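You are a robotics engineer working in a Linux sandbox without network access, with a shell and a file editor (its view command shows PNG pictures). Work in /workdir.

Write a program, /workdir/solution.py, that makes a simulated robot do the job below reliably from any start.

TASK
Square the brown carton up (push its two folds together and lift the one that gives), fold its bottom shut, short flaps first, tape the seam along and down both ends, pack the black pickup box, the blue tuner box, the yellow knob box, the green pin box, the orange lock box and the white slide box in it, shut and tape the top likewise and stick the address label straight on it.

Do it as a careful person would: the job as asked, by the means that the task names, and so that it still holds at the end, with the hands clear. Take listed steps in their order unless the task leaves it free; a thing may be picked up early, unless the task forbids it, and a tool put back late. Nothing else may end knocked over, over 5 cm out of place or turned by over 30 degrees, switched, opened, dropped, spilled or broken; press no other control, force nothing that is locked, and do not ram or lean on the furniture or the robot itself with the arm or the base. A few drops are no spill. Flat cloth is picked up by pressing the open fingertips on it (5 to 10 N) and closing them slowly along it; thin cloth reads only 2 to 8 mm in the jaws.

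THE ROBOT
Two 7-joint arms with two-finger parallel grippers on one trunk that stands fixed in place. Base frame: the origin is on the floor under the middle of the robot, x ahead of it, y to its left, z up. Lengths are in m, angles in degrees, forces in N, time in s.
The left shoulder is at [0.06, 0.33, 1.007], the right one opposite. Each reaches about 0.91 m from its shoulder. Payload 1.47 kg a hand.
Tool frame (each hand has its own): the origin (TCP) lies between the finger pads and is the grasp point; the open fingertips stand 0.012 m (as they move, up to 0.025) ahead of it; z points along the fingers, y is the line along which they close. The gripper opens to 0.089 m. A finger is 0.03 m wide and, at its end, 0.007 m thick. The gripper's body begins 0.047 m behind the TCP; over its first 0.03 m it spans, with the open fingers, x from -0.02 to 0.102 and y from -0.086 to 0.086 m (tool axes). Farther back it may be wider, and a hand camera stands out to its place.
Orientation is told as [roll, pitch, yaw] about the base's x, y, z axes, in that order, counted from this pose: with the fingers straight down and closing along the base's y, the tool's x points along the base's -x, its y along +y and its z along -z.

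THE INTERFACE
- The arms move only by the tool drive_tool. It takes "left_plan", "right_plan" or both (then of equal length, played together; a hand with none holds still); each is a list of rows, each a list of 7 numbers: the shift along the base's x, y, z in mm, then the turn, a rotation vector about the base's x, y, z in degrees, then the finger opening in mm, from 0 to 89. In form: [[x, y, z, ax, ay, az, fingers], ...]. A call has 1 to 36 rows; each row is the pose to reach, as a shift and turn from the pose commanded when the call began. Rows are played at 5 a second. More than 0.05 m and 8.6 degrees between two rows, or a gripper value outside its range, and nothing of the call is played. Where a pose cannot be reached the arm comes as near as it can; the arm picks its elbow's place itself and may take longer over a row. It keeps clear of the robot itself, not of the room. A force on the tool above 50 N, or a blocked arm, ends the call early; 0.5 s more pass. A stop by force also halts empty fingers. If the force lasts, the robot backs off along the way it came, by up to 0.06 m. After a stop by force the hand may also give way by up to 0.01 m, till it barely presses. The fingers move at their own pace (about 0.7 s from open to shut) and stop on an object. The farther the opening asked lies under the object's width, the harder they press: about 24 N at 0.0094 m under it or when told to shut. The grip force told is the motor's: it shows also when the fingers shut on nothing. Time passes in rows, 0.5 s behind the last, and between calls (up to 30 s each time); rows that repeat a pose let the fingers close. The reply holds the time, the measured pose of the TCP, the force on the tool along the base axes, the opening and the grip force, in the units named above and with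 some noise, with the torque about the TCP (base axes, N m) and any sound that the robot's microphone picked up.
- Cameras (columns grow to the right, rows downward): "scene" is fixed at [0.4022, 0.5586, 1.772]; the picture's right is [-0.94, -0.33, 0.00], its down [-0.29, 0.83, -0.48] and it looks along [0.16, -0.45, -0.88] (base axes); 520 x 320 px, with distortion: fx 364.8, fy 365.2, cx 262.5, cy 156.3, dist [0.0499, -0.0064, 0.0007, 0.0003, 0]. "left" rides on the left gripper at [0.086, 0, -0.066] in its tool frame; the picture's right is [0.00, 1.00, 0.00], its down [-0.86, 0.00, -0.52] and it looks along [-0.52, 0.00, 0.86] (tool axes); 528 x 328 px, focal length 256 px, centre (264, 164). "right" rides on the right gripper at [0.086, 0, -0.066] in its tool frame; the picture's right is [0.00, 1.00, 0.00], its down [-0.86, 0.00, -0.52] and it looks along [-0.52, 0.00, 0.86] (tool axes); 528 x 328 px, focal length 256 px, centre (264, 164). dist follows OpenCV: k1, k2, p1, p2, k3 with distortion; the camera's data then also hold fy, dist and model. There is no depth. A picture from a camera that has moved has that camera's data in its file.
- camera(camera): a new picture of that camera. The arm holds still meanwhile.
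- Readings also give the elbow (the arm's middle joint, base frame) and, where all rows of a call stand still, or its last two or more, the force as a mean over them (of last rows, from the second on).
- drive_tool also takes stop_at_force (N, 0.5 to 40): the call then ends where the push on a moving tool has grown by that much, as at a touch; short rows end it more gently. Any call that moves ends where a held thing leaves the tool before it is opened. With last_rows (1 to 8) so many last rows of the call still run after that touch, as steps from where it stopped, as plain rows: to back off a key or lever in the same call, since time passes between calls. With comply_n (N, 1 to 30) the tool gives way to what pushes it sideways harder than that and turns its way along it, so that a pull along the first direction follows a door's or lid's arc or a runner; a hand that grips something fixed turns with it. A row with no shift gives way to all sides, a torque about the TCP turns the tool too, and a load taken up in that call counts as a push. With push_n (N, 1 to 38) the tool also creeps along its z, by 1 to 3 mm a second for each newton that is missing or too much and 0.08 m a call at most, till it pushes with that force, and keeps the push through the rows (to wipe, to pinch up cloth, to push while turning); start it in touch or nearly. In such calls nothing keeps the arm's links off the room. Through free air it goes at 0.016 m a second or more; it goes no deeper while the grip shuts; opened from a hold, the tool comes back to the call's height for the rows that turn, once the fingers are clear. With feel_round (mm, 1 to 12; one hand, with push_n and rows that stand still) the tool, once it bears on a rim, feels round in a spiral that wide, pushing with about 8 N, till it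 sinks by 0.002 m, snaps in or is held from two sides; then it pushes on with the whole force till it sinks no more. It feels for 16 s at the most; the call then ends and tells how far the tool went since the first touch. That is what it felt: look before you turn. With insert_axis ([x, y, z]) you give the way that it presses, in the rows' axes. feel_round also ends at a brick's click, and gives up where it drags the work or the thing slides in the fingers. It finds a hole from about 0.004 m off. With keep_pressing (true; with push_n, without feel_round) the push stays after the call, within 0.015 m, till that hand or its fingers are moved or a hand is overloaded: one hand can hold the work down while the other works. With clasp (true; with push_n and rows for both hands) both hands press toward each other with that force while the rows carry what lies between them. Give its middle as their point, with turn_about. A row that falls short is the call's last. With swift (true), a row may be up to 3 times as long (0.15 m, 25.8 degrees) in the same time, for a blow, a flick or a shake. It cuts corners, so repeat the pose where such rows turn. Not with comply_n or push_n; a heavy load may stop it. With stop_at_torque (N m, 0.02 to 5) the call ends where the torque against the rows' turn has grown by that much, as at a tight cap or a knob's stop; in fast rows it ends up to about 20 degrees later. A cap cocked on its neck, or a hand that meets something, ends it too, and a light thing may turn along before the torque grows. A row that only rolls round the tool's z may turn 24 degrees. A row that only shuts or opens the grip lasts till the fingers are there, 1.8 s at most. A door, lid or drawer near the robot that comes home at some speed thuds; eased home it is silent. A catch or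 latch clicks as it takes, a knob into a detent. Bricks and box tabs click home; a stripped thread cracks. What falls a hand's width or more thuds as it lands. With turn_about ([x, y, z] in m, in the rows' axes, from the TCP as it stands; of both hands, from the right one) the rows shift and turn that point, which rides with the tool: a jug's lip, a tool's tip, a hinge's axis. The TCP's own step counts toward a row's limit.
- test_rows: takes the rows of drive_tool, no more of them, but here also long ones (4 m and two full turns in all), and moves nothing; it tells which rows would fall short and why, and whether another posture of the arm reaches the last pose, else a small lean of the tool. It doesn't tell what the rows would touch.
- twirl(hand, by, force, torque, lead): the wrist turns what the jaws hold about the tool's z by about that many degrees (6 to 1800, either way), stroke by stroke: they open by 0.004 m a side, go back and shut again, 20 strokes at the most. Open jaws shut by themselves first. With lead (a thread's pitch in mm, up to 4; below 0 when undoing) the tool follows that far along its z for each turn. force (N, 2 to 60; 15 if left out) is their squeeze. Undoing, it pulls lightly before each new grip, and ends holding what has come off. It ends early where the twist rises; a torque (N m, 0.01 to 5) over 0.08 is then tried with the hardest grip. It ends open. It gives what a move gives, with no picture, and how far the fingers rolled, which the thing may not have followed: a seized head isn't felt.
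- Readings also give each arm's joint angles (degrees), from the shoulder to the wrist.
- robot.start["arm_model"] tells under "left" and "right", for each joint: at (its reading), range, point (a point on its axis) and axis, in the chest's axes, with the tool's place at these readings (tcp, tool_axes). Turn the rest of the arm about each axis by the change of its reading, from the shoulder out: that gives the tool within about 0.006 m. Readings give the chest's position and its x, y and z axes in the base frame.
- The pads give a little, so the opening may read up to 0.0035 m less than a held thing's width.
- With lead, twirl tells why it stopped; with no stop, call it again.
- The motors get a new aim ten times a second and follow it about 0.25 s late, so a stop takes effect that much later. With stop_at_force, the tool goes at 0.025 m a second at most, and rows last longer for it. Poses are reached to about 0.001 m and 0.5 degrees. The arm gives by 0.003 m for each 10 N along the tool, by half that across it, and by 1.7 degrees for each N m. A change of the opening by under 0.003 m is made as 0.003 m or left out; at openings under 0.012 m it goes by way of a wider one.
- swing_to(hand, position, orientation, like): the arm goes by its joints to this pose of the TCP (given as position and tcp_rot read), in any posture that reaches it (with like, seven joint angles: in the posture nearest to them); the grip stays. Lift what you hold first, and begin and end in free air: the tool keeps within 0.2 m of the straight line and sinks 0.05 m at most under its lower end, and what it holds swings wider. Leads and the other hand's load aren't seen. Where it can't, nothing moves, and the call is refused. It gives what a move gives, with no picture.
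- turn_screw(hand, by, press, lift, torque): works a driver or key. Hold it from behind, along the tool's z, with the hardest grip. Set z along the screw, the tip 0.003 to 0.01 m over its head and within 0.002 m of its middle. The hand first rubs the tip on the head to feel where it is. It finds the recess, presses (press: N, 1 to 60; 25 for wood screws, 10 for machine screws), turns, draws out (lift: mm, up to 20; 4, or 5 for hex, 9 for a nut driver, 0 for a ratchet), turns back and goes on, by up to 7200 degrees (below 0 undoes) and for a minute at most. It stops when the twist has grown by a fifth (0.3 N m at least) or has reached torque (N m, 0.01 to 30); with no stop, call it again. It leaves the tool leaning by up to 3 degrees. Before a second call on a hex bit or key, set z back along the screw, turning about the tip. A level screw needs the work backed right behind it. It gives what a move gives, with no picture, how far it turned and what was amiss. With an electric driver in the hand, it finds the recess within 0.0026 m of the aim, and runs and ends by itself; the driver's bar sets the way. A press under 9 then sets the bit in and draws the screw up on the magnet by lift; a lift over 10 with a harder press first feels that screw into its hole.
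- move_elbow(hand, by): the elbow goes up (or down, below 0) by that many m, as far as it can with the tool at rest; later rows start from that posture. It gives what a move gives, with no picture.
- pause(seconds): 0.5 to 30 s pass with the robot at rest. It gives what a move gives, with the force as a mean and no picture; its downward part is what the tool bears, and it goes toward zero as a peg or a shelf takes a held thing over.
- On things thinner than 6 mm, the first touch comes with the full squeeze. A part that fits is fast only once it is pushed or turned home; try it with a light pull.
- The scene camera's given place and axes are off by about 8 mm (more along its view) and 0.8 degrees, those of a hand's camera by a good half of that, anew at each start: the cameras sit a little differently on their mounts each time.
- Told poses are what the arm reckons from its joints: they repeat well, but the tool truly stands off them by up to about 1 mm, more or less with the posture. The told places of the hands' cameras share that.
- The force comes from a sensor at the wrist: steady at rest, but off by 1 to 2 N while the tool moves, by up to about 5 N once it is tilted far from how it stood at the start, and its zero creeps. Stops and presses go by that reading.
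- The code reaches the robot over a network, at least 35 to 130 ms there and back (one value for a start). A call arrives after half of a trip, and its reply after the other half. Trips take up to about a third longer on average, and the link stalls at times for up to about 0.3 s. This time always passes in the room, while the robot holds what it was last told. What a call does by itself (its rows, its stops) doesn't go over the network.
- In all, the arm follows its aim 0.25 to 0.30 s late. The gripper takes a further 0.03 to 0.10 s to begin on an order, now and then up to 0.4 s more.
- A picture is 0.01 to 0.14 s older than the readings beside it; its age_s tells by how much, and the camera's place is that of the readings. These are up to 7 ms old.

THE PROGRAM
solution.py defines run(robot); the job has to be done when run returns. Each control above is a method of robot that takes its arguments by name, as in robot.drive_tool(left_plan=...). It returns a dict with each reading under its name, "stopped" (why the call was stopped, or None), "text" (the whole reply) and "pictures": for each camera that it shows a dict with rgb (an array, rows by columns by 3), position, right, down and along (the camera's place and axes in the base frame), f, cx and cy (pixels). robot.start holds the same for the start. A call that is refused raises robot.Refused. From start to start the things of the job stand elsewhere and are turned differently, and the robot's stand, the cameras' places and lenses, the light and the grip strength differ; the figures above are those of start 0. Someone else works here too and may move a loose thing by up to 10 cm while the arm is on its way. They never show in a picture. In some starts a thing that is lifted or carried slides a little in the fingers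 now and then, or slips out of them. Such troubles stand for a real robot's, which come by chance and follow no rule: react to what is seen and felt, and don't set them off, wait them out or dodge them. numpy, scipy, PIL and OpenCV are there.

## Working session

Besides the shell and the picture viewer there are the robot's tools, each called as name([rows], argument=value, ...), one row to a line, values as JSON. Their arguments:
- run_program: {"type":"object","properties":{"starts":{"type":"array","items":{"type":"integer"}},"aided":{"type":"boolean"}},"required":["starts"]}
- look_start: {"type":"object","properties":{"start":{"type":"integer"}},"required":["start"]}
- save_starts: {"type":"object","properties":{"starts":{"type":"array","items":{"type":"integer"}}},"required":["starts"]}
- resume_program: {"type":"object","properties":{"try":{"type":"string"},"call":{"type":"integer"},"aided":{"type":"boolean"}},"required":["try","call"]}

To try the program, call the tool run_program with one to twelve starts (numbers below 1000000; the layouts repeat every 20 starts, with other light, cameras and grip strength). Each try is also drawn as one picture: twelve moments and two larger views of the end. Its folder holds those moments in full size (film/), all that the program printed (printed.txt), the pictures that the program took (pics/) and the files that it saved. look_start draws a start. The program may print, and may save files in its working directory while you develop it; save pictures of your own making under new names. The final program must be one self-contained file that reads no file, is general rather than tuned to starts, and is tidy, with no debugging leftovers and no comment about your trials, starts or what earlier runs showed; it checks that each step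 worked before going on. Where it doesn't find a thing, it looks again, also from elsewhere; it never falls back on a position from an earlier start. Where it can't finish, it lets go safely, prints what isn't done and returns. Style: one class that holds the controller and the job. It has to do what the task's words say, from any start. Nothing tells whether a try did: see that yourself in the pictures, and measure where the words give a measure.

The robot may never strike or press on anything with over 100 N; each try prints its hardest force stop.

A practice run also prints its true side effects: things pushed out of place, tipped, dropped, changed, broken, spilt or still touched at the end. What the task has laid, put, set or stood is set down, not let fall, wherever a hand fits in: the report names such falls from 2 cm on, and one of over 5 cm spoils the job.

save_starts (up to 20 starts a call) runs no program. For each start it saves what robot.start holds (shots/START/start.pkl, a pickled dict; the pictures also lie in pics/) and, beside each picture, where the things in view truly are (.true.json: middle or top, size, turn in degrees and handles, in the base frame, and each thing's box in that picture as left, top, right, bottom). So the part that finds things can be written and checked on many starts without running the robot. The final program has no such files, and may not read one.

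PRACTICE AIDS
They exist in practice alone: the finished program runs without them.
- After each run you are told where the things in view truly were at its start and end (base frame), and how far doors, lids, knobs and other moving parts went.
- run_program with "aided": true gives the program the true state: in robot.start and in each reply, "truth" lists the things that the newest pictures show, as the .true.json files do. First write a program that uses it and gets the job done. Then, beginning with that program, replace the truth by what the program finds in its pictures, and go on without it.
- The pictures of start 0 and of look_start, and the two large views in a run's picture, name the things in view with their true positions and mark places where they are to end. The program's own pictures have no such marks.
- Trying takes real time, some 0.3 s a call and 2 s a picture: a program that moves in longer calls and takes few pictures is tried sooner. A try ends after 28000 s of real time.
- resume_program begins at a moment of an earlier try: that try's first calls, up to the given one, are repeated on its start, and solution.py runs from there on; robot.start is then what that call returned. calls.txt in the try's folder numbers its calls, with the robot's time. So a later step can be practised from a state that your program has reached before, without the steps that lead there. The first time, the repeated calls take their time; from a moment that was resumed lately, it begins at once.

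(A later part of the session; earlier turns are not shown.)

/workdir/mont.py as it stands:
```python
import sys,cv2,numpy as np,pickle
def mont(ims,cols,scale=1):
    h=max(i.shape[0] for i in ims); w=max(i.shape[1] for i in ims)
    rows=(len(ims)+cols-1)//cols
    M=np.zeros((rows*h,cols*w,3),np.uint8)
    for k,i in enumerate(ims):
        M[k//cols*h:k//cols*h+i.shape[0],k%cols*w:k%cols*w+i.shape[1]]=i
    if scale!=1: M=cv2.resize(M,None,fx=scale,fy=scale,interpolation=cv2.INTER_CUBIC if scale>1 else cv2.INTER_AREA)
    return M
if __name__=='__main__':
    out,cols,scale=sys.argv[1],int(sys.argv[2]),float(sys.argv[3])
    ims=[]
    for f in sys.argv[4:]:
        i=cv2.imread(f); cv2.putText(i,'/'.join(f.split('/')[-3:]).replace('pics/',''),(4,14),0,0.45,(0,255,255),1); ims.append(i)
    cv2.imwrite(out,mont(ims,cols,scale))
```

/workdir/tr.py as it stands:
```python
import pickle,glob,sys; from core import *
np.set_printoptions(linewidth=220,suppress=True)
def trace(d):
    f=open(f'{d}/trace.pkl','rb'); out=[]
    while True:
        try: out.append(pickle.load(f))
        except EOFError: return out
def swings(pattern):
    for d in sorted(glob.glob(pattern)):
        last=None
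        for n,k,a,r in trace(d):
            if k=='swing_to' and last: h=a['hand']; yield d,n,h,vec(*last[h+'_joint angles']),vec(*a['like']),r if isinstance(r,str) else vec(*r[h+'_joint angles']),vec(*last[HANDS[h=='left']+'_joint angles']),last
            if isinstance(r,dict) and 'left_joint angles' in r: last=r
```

```bash
cd /workdir; cat t32.py; cat t30.py; cat dev.py; ls runs | tail -20; cat lg.sh
```

```text
from vd import *
from eyes import *
import time,sys
def outline_edges(*corners):
    ends = np.vstack([np.linspace(a, b, round(math.dist(a, b) / 0.008), endpoint=False) for a, b in zip(corners, np.roll(corners, -1, 0))])
    pieces = np.roll(ends, -1, 0) - ends
    return np.zeros(len(ends), int), ends + pieces / 2 - HANDLE, pieces
PLATE = [vec(x, y, -29) / 1000 for x, y in ((-39, -32), (97, -47), (138, -57), (145, -48), (67, 22), (-38, 23))]
FULL = [np.concatenate(parts) for parts in zip(
    slab_edges([HANDLE_HALF], 0.008), *[ring_edges(HUB * [1, 1, side], radius, 30) for side in (1, -1) for radius in (0.0367, 0.0537)],
    ring_edges(HUB + 0.004 * Z, 0.0142, 12), ring_edges(vec(0.1407, -0.051, 0.027), 0.0115, 10), outline_edges(*PLATE))]
PARTS = np.array([(HANDLE, HANDLE_HALF), (HUB * [1, 1, 0], (0.044, 0.044, 0.022)), ((0.02, -0.007, -0.0275), (0.058, 0.029, 0.001))]).transpose(1, 0, 2)
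def gun_slabs(handle, bar, states):
    axes = bar @ Rotation.from_euler('xyz', states[:, [0, 1, 2]], degrees=True).as_matrix()
    return (handle + states[:, 3:] @ bar.T)[:, None] + (PARTS[0] - HANDLE) @ axes.transpose(0, 2, 1), axes[:, None].repeat(3, 1), PARTS[1]
def find_fallen_gun(self, pictures, middle, reach):
    others = self.in_the_way()
    reds = [cv2.GaussianBlur(coloured(picture, 'red'), (0, 0), 2.5) - 0.35 for picture in pictures]
    grid = at_height(middle, TABLE) + np.stack(np.meshgrid(*[np.arange(-reach, reach, 0.01)] * 2, np.arange(0.015, 0.3, 0.01)), -1).reshape(-1, 29, 3)
    share = colour_share(pictures, 'red', grid, others)
    ends = grid.reshape(-1, 3)[self.random.choice(np.argsort(-share.ravel())[:400], (8000, 2))]
    for spread in (0.004, 0.01, 0.005, 0.002):
        ends = ends + self.random.normal(0, spread, ends.shape)
        bars = ends.mean(1, keepdims=True) + unit(np.diff(ends, axis=1)) * np.linspace(-0.06, 0.06, 13)[:, None]
        votes = sum((in_view(picture, bars, others) * sample(red, pixels)).sum(1) * np.linalg.norm(pixels[:, 0] - pixels[:, -1], axis=1)
                    for picture, red in zip(pictures, reds) for pixels in [project(picture, bars)])
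        ends = bars[np.argsort(-votes)[:10]][:, [0, -1]].repeat(100, 0)
    handle, along = ends[0].mean(0), unit(ends[0, 1] - ends[0, 0])
    print('  bar',(1000*(handle-T['handles'][0])).round(),along.round(2))
    found = []
    for side in (1, -1):
        model = functools.partial(gun_slabs, handle, frame(side * along, vec(0.3, 0.4, 1))[:, [2, 0, 1]])
        for roll in range(0, 360, 45):
            match, state = fit(model, pictures, vec(roll, 0, 0, 0, 0, 0), vec(30, 10, 10, 0.02, 0.007, 0.007), others, FULL, leads=2)
            centres, axes, _ = model(state[None])
            found.append((match, centres[0, 0] - axes[0, 0] @ HANDLE, axes[0, 0]))
    print('  ',np.sort([f[0] for f in found])[::-1][:6].round(2))
    return max(found, key=lambda one: one[0])
for f in sys.argv[1:]:
    P=[]
    for g in f.split('+'): Q,I,s=dump(f'runs/{g}.pkl'); P+=Q
    i=[i for i in I if i['kind']=='gun'][0]; restore(s,i); s.random=np.random.default_rng(0)
    T=([p['truth']['red tape gun'] for p in P if 'red tape gun' in p['truth']] or [T])[0]
    for k in range(1):
        t=time.time(); r=find_fallen_gun(s,P,i['args'][0],.25)
        if r is None: continue
        sc,c,A=r
        print(f,len(P),f'{sc:.2f}','err',(1000*(c-T['centre'])).round(),Rotation.from_matrix(A).as_euler('xyz',degrees=True).round(),T['tilt'],T['yaw'],f'{time.time()-t:.1f}s')
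from vd import *
import sys
ims=[]
for a in sys.argv[2:]:
    d=load(f'runs/{sys.argv[1]}/look{int(a):03}.pkl')
    for p in d['pictures'][:3]: ims.append(cv2.resize(np.uint8(255*(bgr(p)/255)**.8),(440,272)))
    while len(ims)%3: ims.append(ims[-1]*0)
cv2.imwrite('m.png',np.vstack([np.hstack(ims[i:i+3]) for i in range(0,len(ims),3)]))
from core import *
class Dev:
    def shot(s,*cams):
        T={}
        for c in cams or ('scene',):
            r=s.robot.camera(camera=c); T.update({t['name']:t for t in r.get('truth',[])})
        s.truth=T; return T
    def tell(s,tag='',*cams):
        T=s.shot(*cams); c=T.get('brown carton',{}); short=lambda n:''.join(w[0] for w in n.split()[2:])
        print(f"<{tag}> carton {c.get('centre')} yaw {c.get('yaw')} tilt {c.get('tilt')} |",' '.join(f"{short(n)}={t['now']:.0f}" for n,t in T.items() if 'now' in t)); return T
    def brief(s,tag='',hands=HANDS):
        r=s.reply
        print(f"[{tag}] t={r['clock']}",*[f"{h[0]}: p={r[h+'_position']} F={r[h+'_ft_force']} w={r[h+'_grip_width']}" for h in hands],*[l for l in r['text'].split('\n') if not l.startswith(('left_','right_','chest','clock')) and 'allow a turn' not in l])
    def explain(s,paths,start,touched=()):
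        out=[]
        for h,p in paths.items():
            poses=[p[0]]+[between(a,b,k) for a,b in zip(p,p[1:]) for k in (.5,1)]
            run,short=follow(h,start[h][None],poses); run=run[:,0]
            shapes=np.array([s.body(h,r[None],p[2])[0] for r,p in zip(run,poses)])
            gaps={n:block_gap(shapes[:2*touched.get(n,99),4:],b) for n,b in s.blocks.items() if touched.get(n,99)}; gaps['table']=(shapes[:,8:-2,2]-shapes[:,8:-2,3]).min(-1)-TABLE
            column=np.array([(*(SHOULDER[o]-Z*d),0.055) for o in HANDS for d in (0,.1,.2)]); gaps['column']=ball_gap(shapes[:,10:],column)-0.02
            n=min(gaps,key=lambda n:gaps[n].min()); st=strain(h,run); k=st.argmax()
            out.append(f"{h[0]}: strain {st[k]:.1f}@{k/2}/{len(p)} q={run[k].round().astype(int).tolist()} short {1000*short[0]:.0f} {n} {1000*gaps[n].min():.0f}@{gaps[n].argmin()/2}")
        return ' | '.join(out)
    def gap(s):
        a,b=s.body('left')[0],s.body('right')[0]; d=np.linalg.norm(a[:,None,:3]-b[None,:,:3],axis=-1)-a[:,None,3]-b[None,:,3]
        i,j=np.unravel_index(d.argmin(),d.shape); return f"q {s.joints('left').round().tolist()} {s.joints('right').round().tolist()} gap {1000*d.min():.0f} balls {i},{j}"
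    def play(s,*a,**k):
        try: return Core.play(s,*a,**k)
        except RuntimeError as e: print('   !!',e,s.gap()); raise
        finally:
            odd=[l for l in s.reply['text'].split('\n') if l and not l.startswith(('left_','right_','chest','clock','heard: rip','stops so far')) and 'allow a turn' not in l and 'as much as was asked' not in l]
            if odd: print('   text:',odd)
    loud=7; quiet=False
    def choose(s,path,options,**touched):
        import inspect
        r=Core.choose(s,path,options,**touched)
        who=[f.function for f in inspect.stack(0)[1:7] if f.function not in('enter','choose','approach')][0]
        if inspect.stack(0)[1].function!='enter' and inspect.stack(0)[2].function!='enter': return r
        if not s.quiet or r[0]>s.loud: print(f"   {who}: {r[1] and [tuple(np.round(v,3).tolist()) if np.ndim(v) else v for v in r[1].values()]} cost {r[0]:.1f} {getattr(s,'note','')}")
        if r[0]>s.loud and r[2]: print('      ',s.explain({h:path(h,o) for h,o in r[1].items()},r[2],touched))
        return r
import json,glob
def layout(n):
    T={}
    for f in sorted(glob.glob(f'/workdir/shots/{n}/**/*.true.json',recursive=True)):
        d=json.load(open(f)); d=d if isinstance(d,list) else d.get('things',d)
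        T.update({t['name']:t for t in d})
    return T

import pickle
from scipy.optimize import least_squares
from eyes import *
BOXNAMES={'black':'black pickup box','blue':'blue tuner box','yellow':'yellow knob box','green':'green pin box','orange':'orange lock box','white':'white slide box'}
class Aided:
    """Truth in place of vision; dumps pictures with truth."""
    dump=0; known={}
    def pictures(s,*cams):
        arms=np.vstack([s.body(h)[0] for h in HANDS]); out=[]
        for c in cams:
            r=s.robot.camera(camera=c); out.append(dict(r['pictures'][c],camera=c,arms=arms,truth={t['name']:t for t in r.get('truth',[])}))
        return out
    def truth_of(s,P):
        T={}
        for p in P: T.update(p['truth'])
        s.known={**s.known,**T}; return T
    def keep(s,kind,P,**info):
        if getattr(s,'lastP',None) is not P:
            s.dump+=1; s.lastP=P; s.infos=[]
        s.infos.append(dict(kind=kind,**info))
        pickle.dump(dict(clock=s.reply['clock'],infos=s.infos,pictures=[{**{k:v for k,v in p.items() if k!='rgb'},'png':cv2.imencode('.png',p['rgb'])[1]} for p in P]),open(f'look{s.dump:03}.pkl','wb'))
    def find_label(s,P):
        s.truth_of(P); s.L=vec(*s.known['address label']['centre']); s.keep('label',P,true=s.L); return s.L
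    def find_gun(s,P):
        s.truth_of(P); t=s.known['red tape gun']; b=vec(*t['centre']),t['yaw']
        s.moved('gun',b); s.keep('gun',P,true=b,guess=getattr(s,'gun',None)); return b
    def moved(s,n,b):
        o=getattr(s,'gun',None) if n=='gun' else s.blocks.get(n)
        if o is not None and (np.linalg.norm(o[0]-b[0])>.004 or abs(wrap(o[1]-b[1],180))>4): print(f"   {n} is off by {(1000*(b[0]-o[0])).round()} mm, {wrap(b[1]-o[1],180):.0f} deg at t={s.reply['clock']}")
    def find_box(s,n,P):
        s.truth_of(P); t=s.known[BOXNAMES[n]]; b=vec(*t['centre']),t['yaw'],vec(*t['size'])/2
        if t['tilt']>3: print('   tilted',n,t['tilt'])
        s.moved(n,b); s.keep('box',P,name=n,true=b,guess=s.blocks.get(n)); return b
    def check_gun(s):
        P=s.pictures('right'); t=s.truth_of(P).get('red tape gun'); p,R,_=s.measured('right')
        print('   gun in hand: width',s.width('right'),t and (1000*R.T@(vec(*t['centre'])-p)).round()); s.keep('held gun',P,true=t,pose=s.measured('right'))
    def find_flat_carton(s,P):
        t=s.truth_of(P)['brown carton']; s.state=vec(*(vec(*t['centre'])+.07*level(t['yaw']))[:2],t['yaw'],2,0,0,0,0); return s.find_carton(P,'flat carton')
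    def find_carton(s,P,kind='carton'):
        T=s.truth_of(P); swap=s.taped; end='top' if s.taped else 'bottom'; other='bottom' if s.taped else 'top'
        W=['left','right','back','front'] if swap else ['left','right','front','back']
        names=[f'brown carton {w} wall'.replace(' front wall','') for w in W]+[f'brown carton {w} {e} flap' for e in (end,other) for w in W]
        seen=[k for k,n in enumerate(names) if n in T]; st=s.state.copy()
        for k in range(4):
            if names[4+k] in T: st[4+k]=T[names[4+k]]['now']
        for w,f in (('left',1),('right',1),('back',-1)):
            if f'brown carton {w} wall' in T:
                a=T[f'brown carton {w} wall']['now']; a=a if f>0 else 180-a; st[3]=180-a if swap else a
        def res(v): return (carton_panels(s.lying,s.taped,[*v,*st[3:]])[0][seen]-[T[names[k]]['centre'] for k in seen]).ravel()
        r=least_squares(res,st[:3],x_scale=[.01,.01,1]); st[:3]=r.x
        print(f"  carton t={s.reply['clock']:.0f} {st[:2].round(3)} {st[2:].round(1)} off {(1000*(st-s.state)[:2]).round()} {(st-s.state)[2]:.1f} resid {1000*abs(r.fun).max():.1f}")
        s.keep(kind,P,true=st,guess=s.state.copy(),lying=s.lying,taped=s.taped); return st
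090_start47
090_start49
090_start51
090_start53
091_start53
092_start41
092_start44
092_start48
092_start51
092_start53
092_start58
093_start41
093_start44
093_start45
093_start48
093_start50
093_start51
093_start53
093_start58
094_start44
#!/bin/bash
# lg.sh RUNGLOB : the trouble lines of the logs
for d in runs/$1*; do echo "== ${d#runs/}"; grep -a 'BAD\|Could not\|refused\|lacks\|stop:\|TILTED\|!!\|NOT \|FAILED\|Error\|posture asked\|text:' $d/log.txt | grep -av 'stops so far[^,]*, the hardest at [0-9]* N.\]' | grep -av "text: \['heard: snap'\]" | cut -c1-${W:-190} | head -${N:-9}; done
```

View /workdir/start0/pics/000_scene.png

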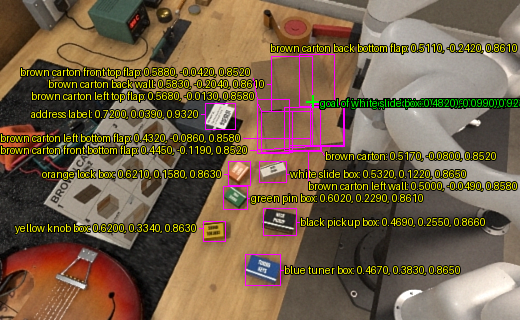

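```bash
cd /workdir && python t30.py 093_start58 15 16 && cp m.png m1.png && python t30.py 093_start41 32 33 && python mont.py m2.png 1 1 m.png m1.png; grep -a -B3 -A25 "d31 \|d32 " runs/093_start41/log.txt | cut -c1-200 | head -50; grep -a -B8 -A12 "d15 " runs/093_start58/log.txt | cut -c1-200 | head -40
```

```text
Could not tape the bottom from the other end: a thing slipped out of the fingers
#387 t=599 RECOVER
   look: [(25, 50, 0), (25, 50, 90)] cost 0.8 L 0.4 R 0.4 gap 252
#401 t=616  d31 carton [0.53 1.  ] [ 570 -177  -59   87   90   90   90   90    0    0] err [ 1  1  1  0 -6  0  0  0] 
   look: [(25, 50, 90)] cost 0.2 L 0.0 R 0.2 gap 392
#405 t=620 TILTED red tape gun 176
#405 t=620 BAD d32 gun [0.16] NONE 
   look: [(0, 80, 0)] cost 0.3 L 0.0 R 0.3 gap 395
#411 t=626 BAD d33 gun [0.14] NONE 
   survey_pictures: [0, 0] cost 1.0 L 0.6 R 0.4 gap 58
   survey_pictures: [0, 0] cost 0.9 L 0.6 R 0.3 gap 95
   survey_pictures: [0, 0] cost 1.4 L 0.5 R 0.9 gap 233
   survey_pictures: [0, 0] cost 0.9 L 0.4 R 0.5 gap 520
   survey_pictures: [0, 0] cost 0.9 L 0.2 R 0.7 gap 520
#465 t=687 TILTED red tape gun 176
#465 t=687 BAD d34 gun [0.18] NONE 
Could not tape the bottom from the other end: the tape gun is nowhere to be seen
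#465 t=687 RECOVER
   look: [(25, 50, 0), (25, 50, -90)] cost 0.8 L 0.4 R 0.4 gap 311
#473 t=702  d35 carton [0.5 1. ] [ 570 -177  -59   87   90   90   90   90    0    0] err [ 1  2  0  0 -6  0  0  0] 
   look: [(25, 50, 0)] cost 0.3 L 0.0 R 0.3 gap 483
#478 t=707 TILTED red tape gun 176
#478 t=707 BAD d36 gun [0.19] NONE 
   look: [(0, 80, 0)] cost 0.3 L 0.0 R 0.3 gap 394
#484 t=714 BAD d37 gun [0.14] NONE 
   survey_pictures: [0, 0] cost 1.0 L 0.6 R 0.4 gap 58
   survey_pictures: [0, 0] cost 0.9 L 0.6 R 0.3 gap 95
   survey_pictures: [0, 0] cost 1.4 L 0.5 R 0.9 gap 233
   survey_pictures: [0, 0] cost 0.9 L 0.4 R 0.5 gap 520
   survey_pictures: [0, 0] cost 0.9 L 0.2 R 0.7 gap 520
#538 t=774 TILTED red tape gun 176
#538 t=774 BAD d38 gun [0.18] NONE 
   stop: stopped in row 19 (right hand): the held thing left the tool; the commanded pose is now the measured one {'right': (11.0, 42.0)} [38.1, 0.0]
   !! a thing slipped out of the fingers q [33.0, 8.0, 11.0, 106.0, 13.0, 37.0, -27.0] [-3.0, -12.0, -9.0, 127.0, 39.0, 34.0, 77.0] gap 195 balls 20,19
Could not tape the bottom from one end: a thing slipped out of the fingers
#213 t=350 RECOVER
   look: [(25, 50, 0), (25, 50, 180)] cost 0.8 L 0.4 R 0.4 gap 261
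#223 t=361  d14 carton [0.57 1.  ] [ 520 -182  -63   89   86   90   52   55    0    0] err [ 1  0  0  0 -1  3 -1  2] 
   look: [(25, 50, 180)] cost 0.3 L 0.0 R 0.3 gap 456
#227 t=366 TILTED red tape gun 90
#227 t=366 BAD d15 gun [0.18] NONE 
   look: [(0, 80, 0)] cost 0.3 L 0.0 R 0.3 gap 401
#235 t=375 BAD d16 gun [0.11] NONE 
   survey_pictures: [0, 0] cost 1.0 L 0.5 R 0.4 gap 58
   survey_pictures: [0, 0] cost 0.9 L 0.6 R 0.3 gap 95
   survey_pictures: [0, 0] cost 1.4 L 0.5 R 0.9 gap 233
   survey_pictures: [0, 0] cost 0.9 L 0.4 R 0.5 gap 520
   survey_pictures: [0, 0] cost 0.9 L 0.2 R 0.7 gap 520
#288 t=438 TILTED red tape gun 90
#288 t=438 BAD d17 gun [0.09] NONE 
Could not tape the bottom from one end: the tape gun is nowhere to be seen
#288 t=438 RECOVER
   look: [(25, 50, 0), (25, 50, -90)] cost 0.7 L 0.4 R 0.3 gap 317
```

View /workdir/m2.png

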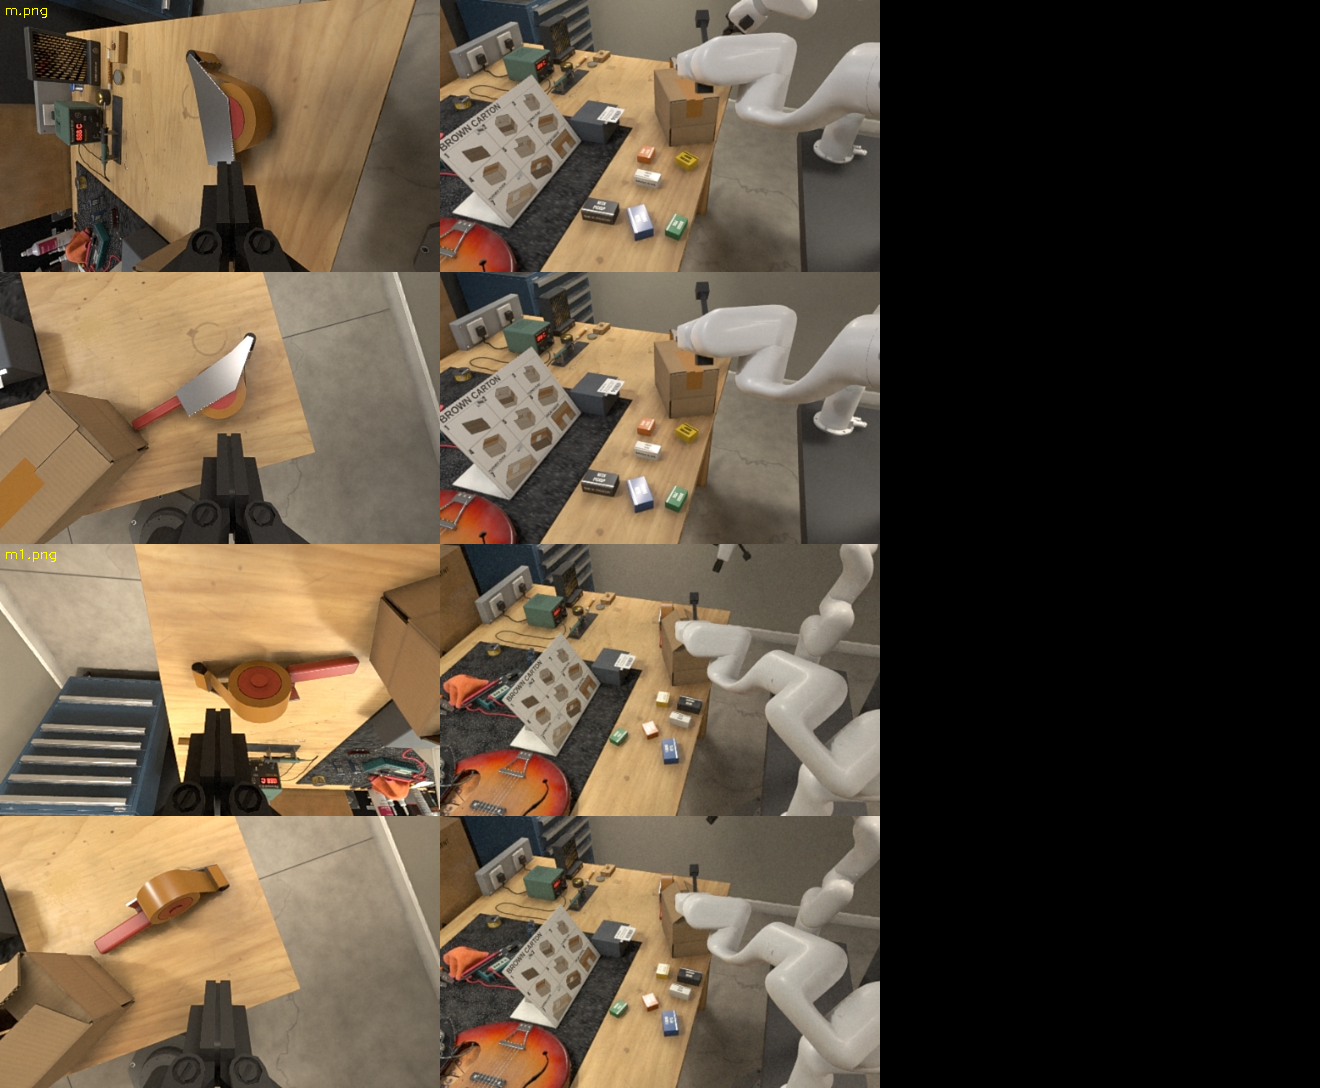

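```bash
cd /workdir && cat t31.py; python t31.py 2>&1 | tail -60
```

```text
from tr import *
import glob,re,os
from vd import load
rows=[]
for d in sorted(glob.glob('runs/08[2-9]*')+glob.glob('runs/09*')):
    if not os.path.exists(d+'/trace.pkl') or not os.path.exists(d+'/log.txt') or b' w0.' not in open(d+'/log.txt','rb').read(): continue
    T=[t for t in trace(d) if not isinstance(t[3],str)]
    L=None
    for f in sorted(glob.glob(d+'/look*.pkl'))[::-1]:
        for i in pickle.load(open(f,'rb'))['infos']:
            if i['kind']=='label' and i['true'] is not None and abs(i['true'][0][2]-.932)<.002 and L is None: L=i['true'][0]
        if L is not None: break
    if L is None: continue
    att=[]
    for k in range(1,len(T)-3):
        for h in HANDS:
            a,b=T[k-1][3],T[k][3]
            if h+'_grip_width' in a and h+'_grip_width' in b and a[h+'_grip_width']>.02 and 0.0001<b[h+'_grip_width']<.001 and np.linalg.norm(vec(*a[h+'_position'])-L)<.06:
                R=Rotation.from_euler('xyz',a[h+'_tcp_rot'],degrees=True).as_matrix()@DOWN; tip=vec(*a[h+'_position'])+R[:,2]*tip_lead(0)
                att.append([h[0],*(1000*(tip-L)+[30,0,0]).round(1),round(math.degrees(math.asin(-R[2,2])),1),round(math.degrees(math.asin(R[2,0])),1),round(heading_of(R[:,2]),1),(vec(*b[h+'_ft_force'])-a[h+'_ft_force']).round(1),b[h+'_grip_force'],0])
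    if att: att[-1][-1]=1; rows.append((d,att)); A=np.array([a[1:7] for a in att]); print(d[5:],att[0][0],len(att),'mean',A.mean(0).round(1),'last',A[-1],att[-1][8])
pickle.dump(rows,open('pinches.pkl','wb'))
090_start34 r 3 mean [17.8  0.   4.2 15.1 -0.1  0.1] last [18.8  0.3  2.9 15.4 -0.1  0.5] 21.3
090_start40 r 18 mean [17.1  0.8  3.8 15.  -0.1 -0. ] last [18.1  0.6  4.9 15.3 -0.   0. ] 15.6
090_start47 r 2 mean [17.   1.   3.8 15.2  0.1 -0.3] last [18.1  1.3  3.7 15.4  0.  -0.3] 23.8
090_start49 r 6 mean [18.4 -1.6  3.5 15.   0.1  0. ] last [17.9 -1.4  3.4 15.1  0.1  0. ] 23.1
093_start44 r 1 mean [18.   2.9  3.9 15.1  0.1 -1.8] last [18.   2.9  3.9 15.1  0.1 -1.8] 23.8
093_start45 r 3 mean [19.1  0.4  3.2 15.1  0.1 -0.4] last [19.7  0.   3.8 15.1  0.3 -0.5] 23.8
093_start48 l 1 mean [ 11.2  20.    6.   13.   -7.5 -31. ] last [ 11.2  20.    6.   13.   -7.5 -31. ] 24.1
093_start50 r 122 mean [17.8 16.1  3.6 15.   0.   0.6] last [18.3 14.6  4.4 15.2  0.   1.5] 17.9
093_start53 r 121 mean [16.7 18.   3.7 15.  -0.   0.8] last [ 13.   14.7   4.6  14.5  -3.9 -13.5] 20.3
```

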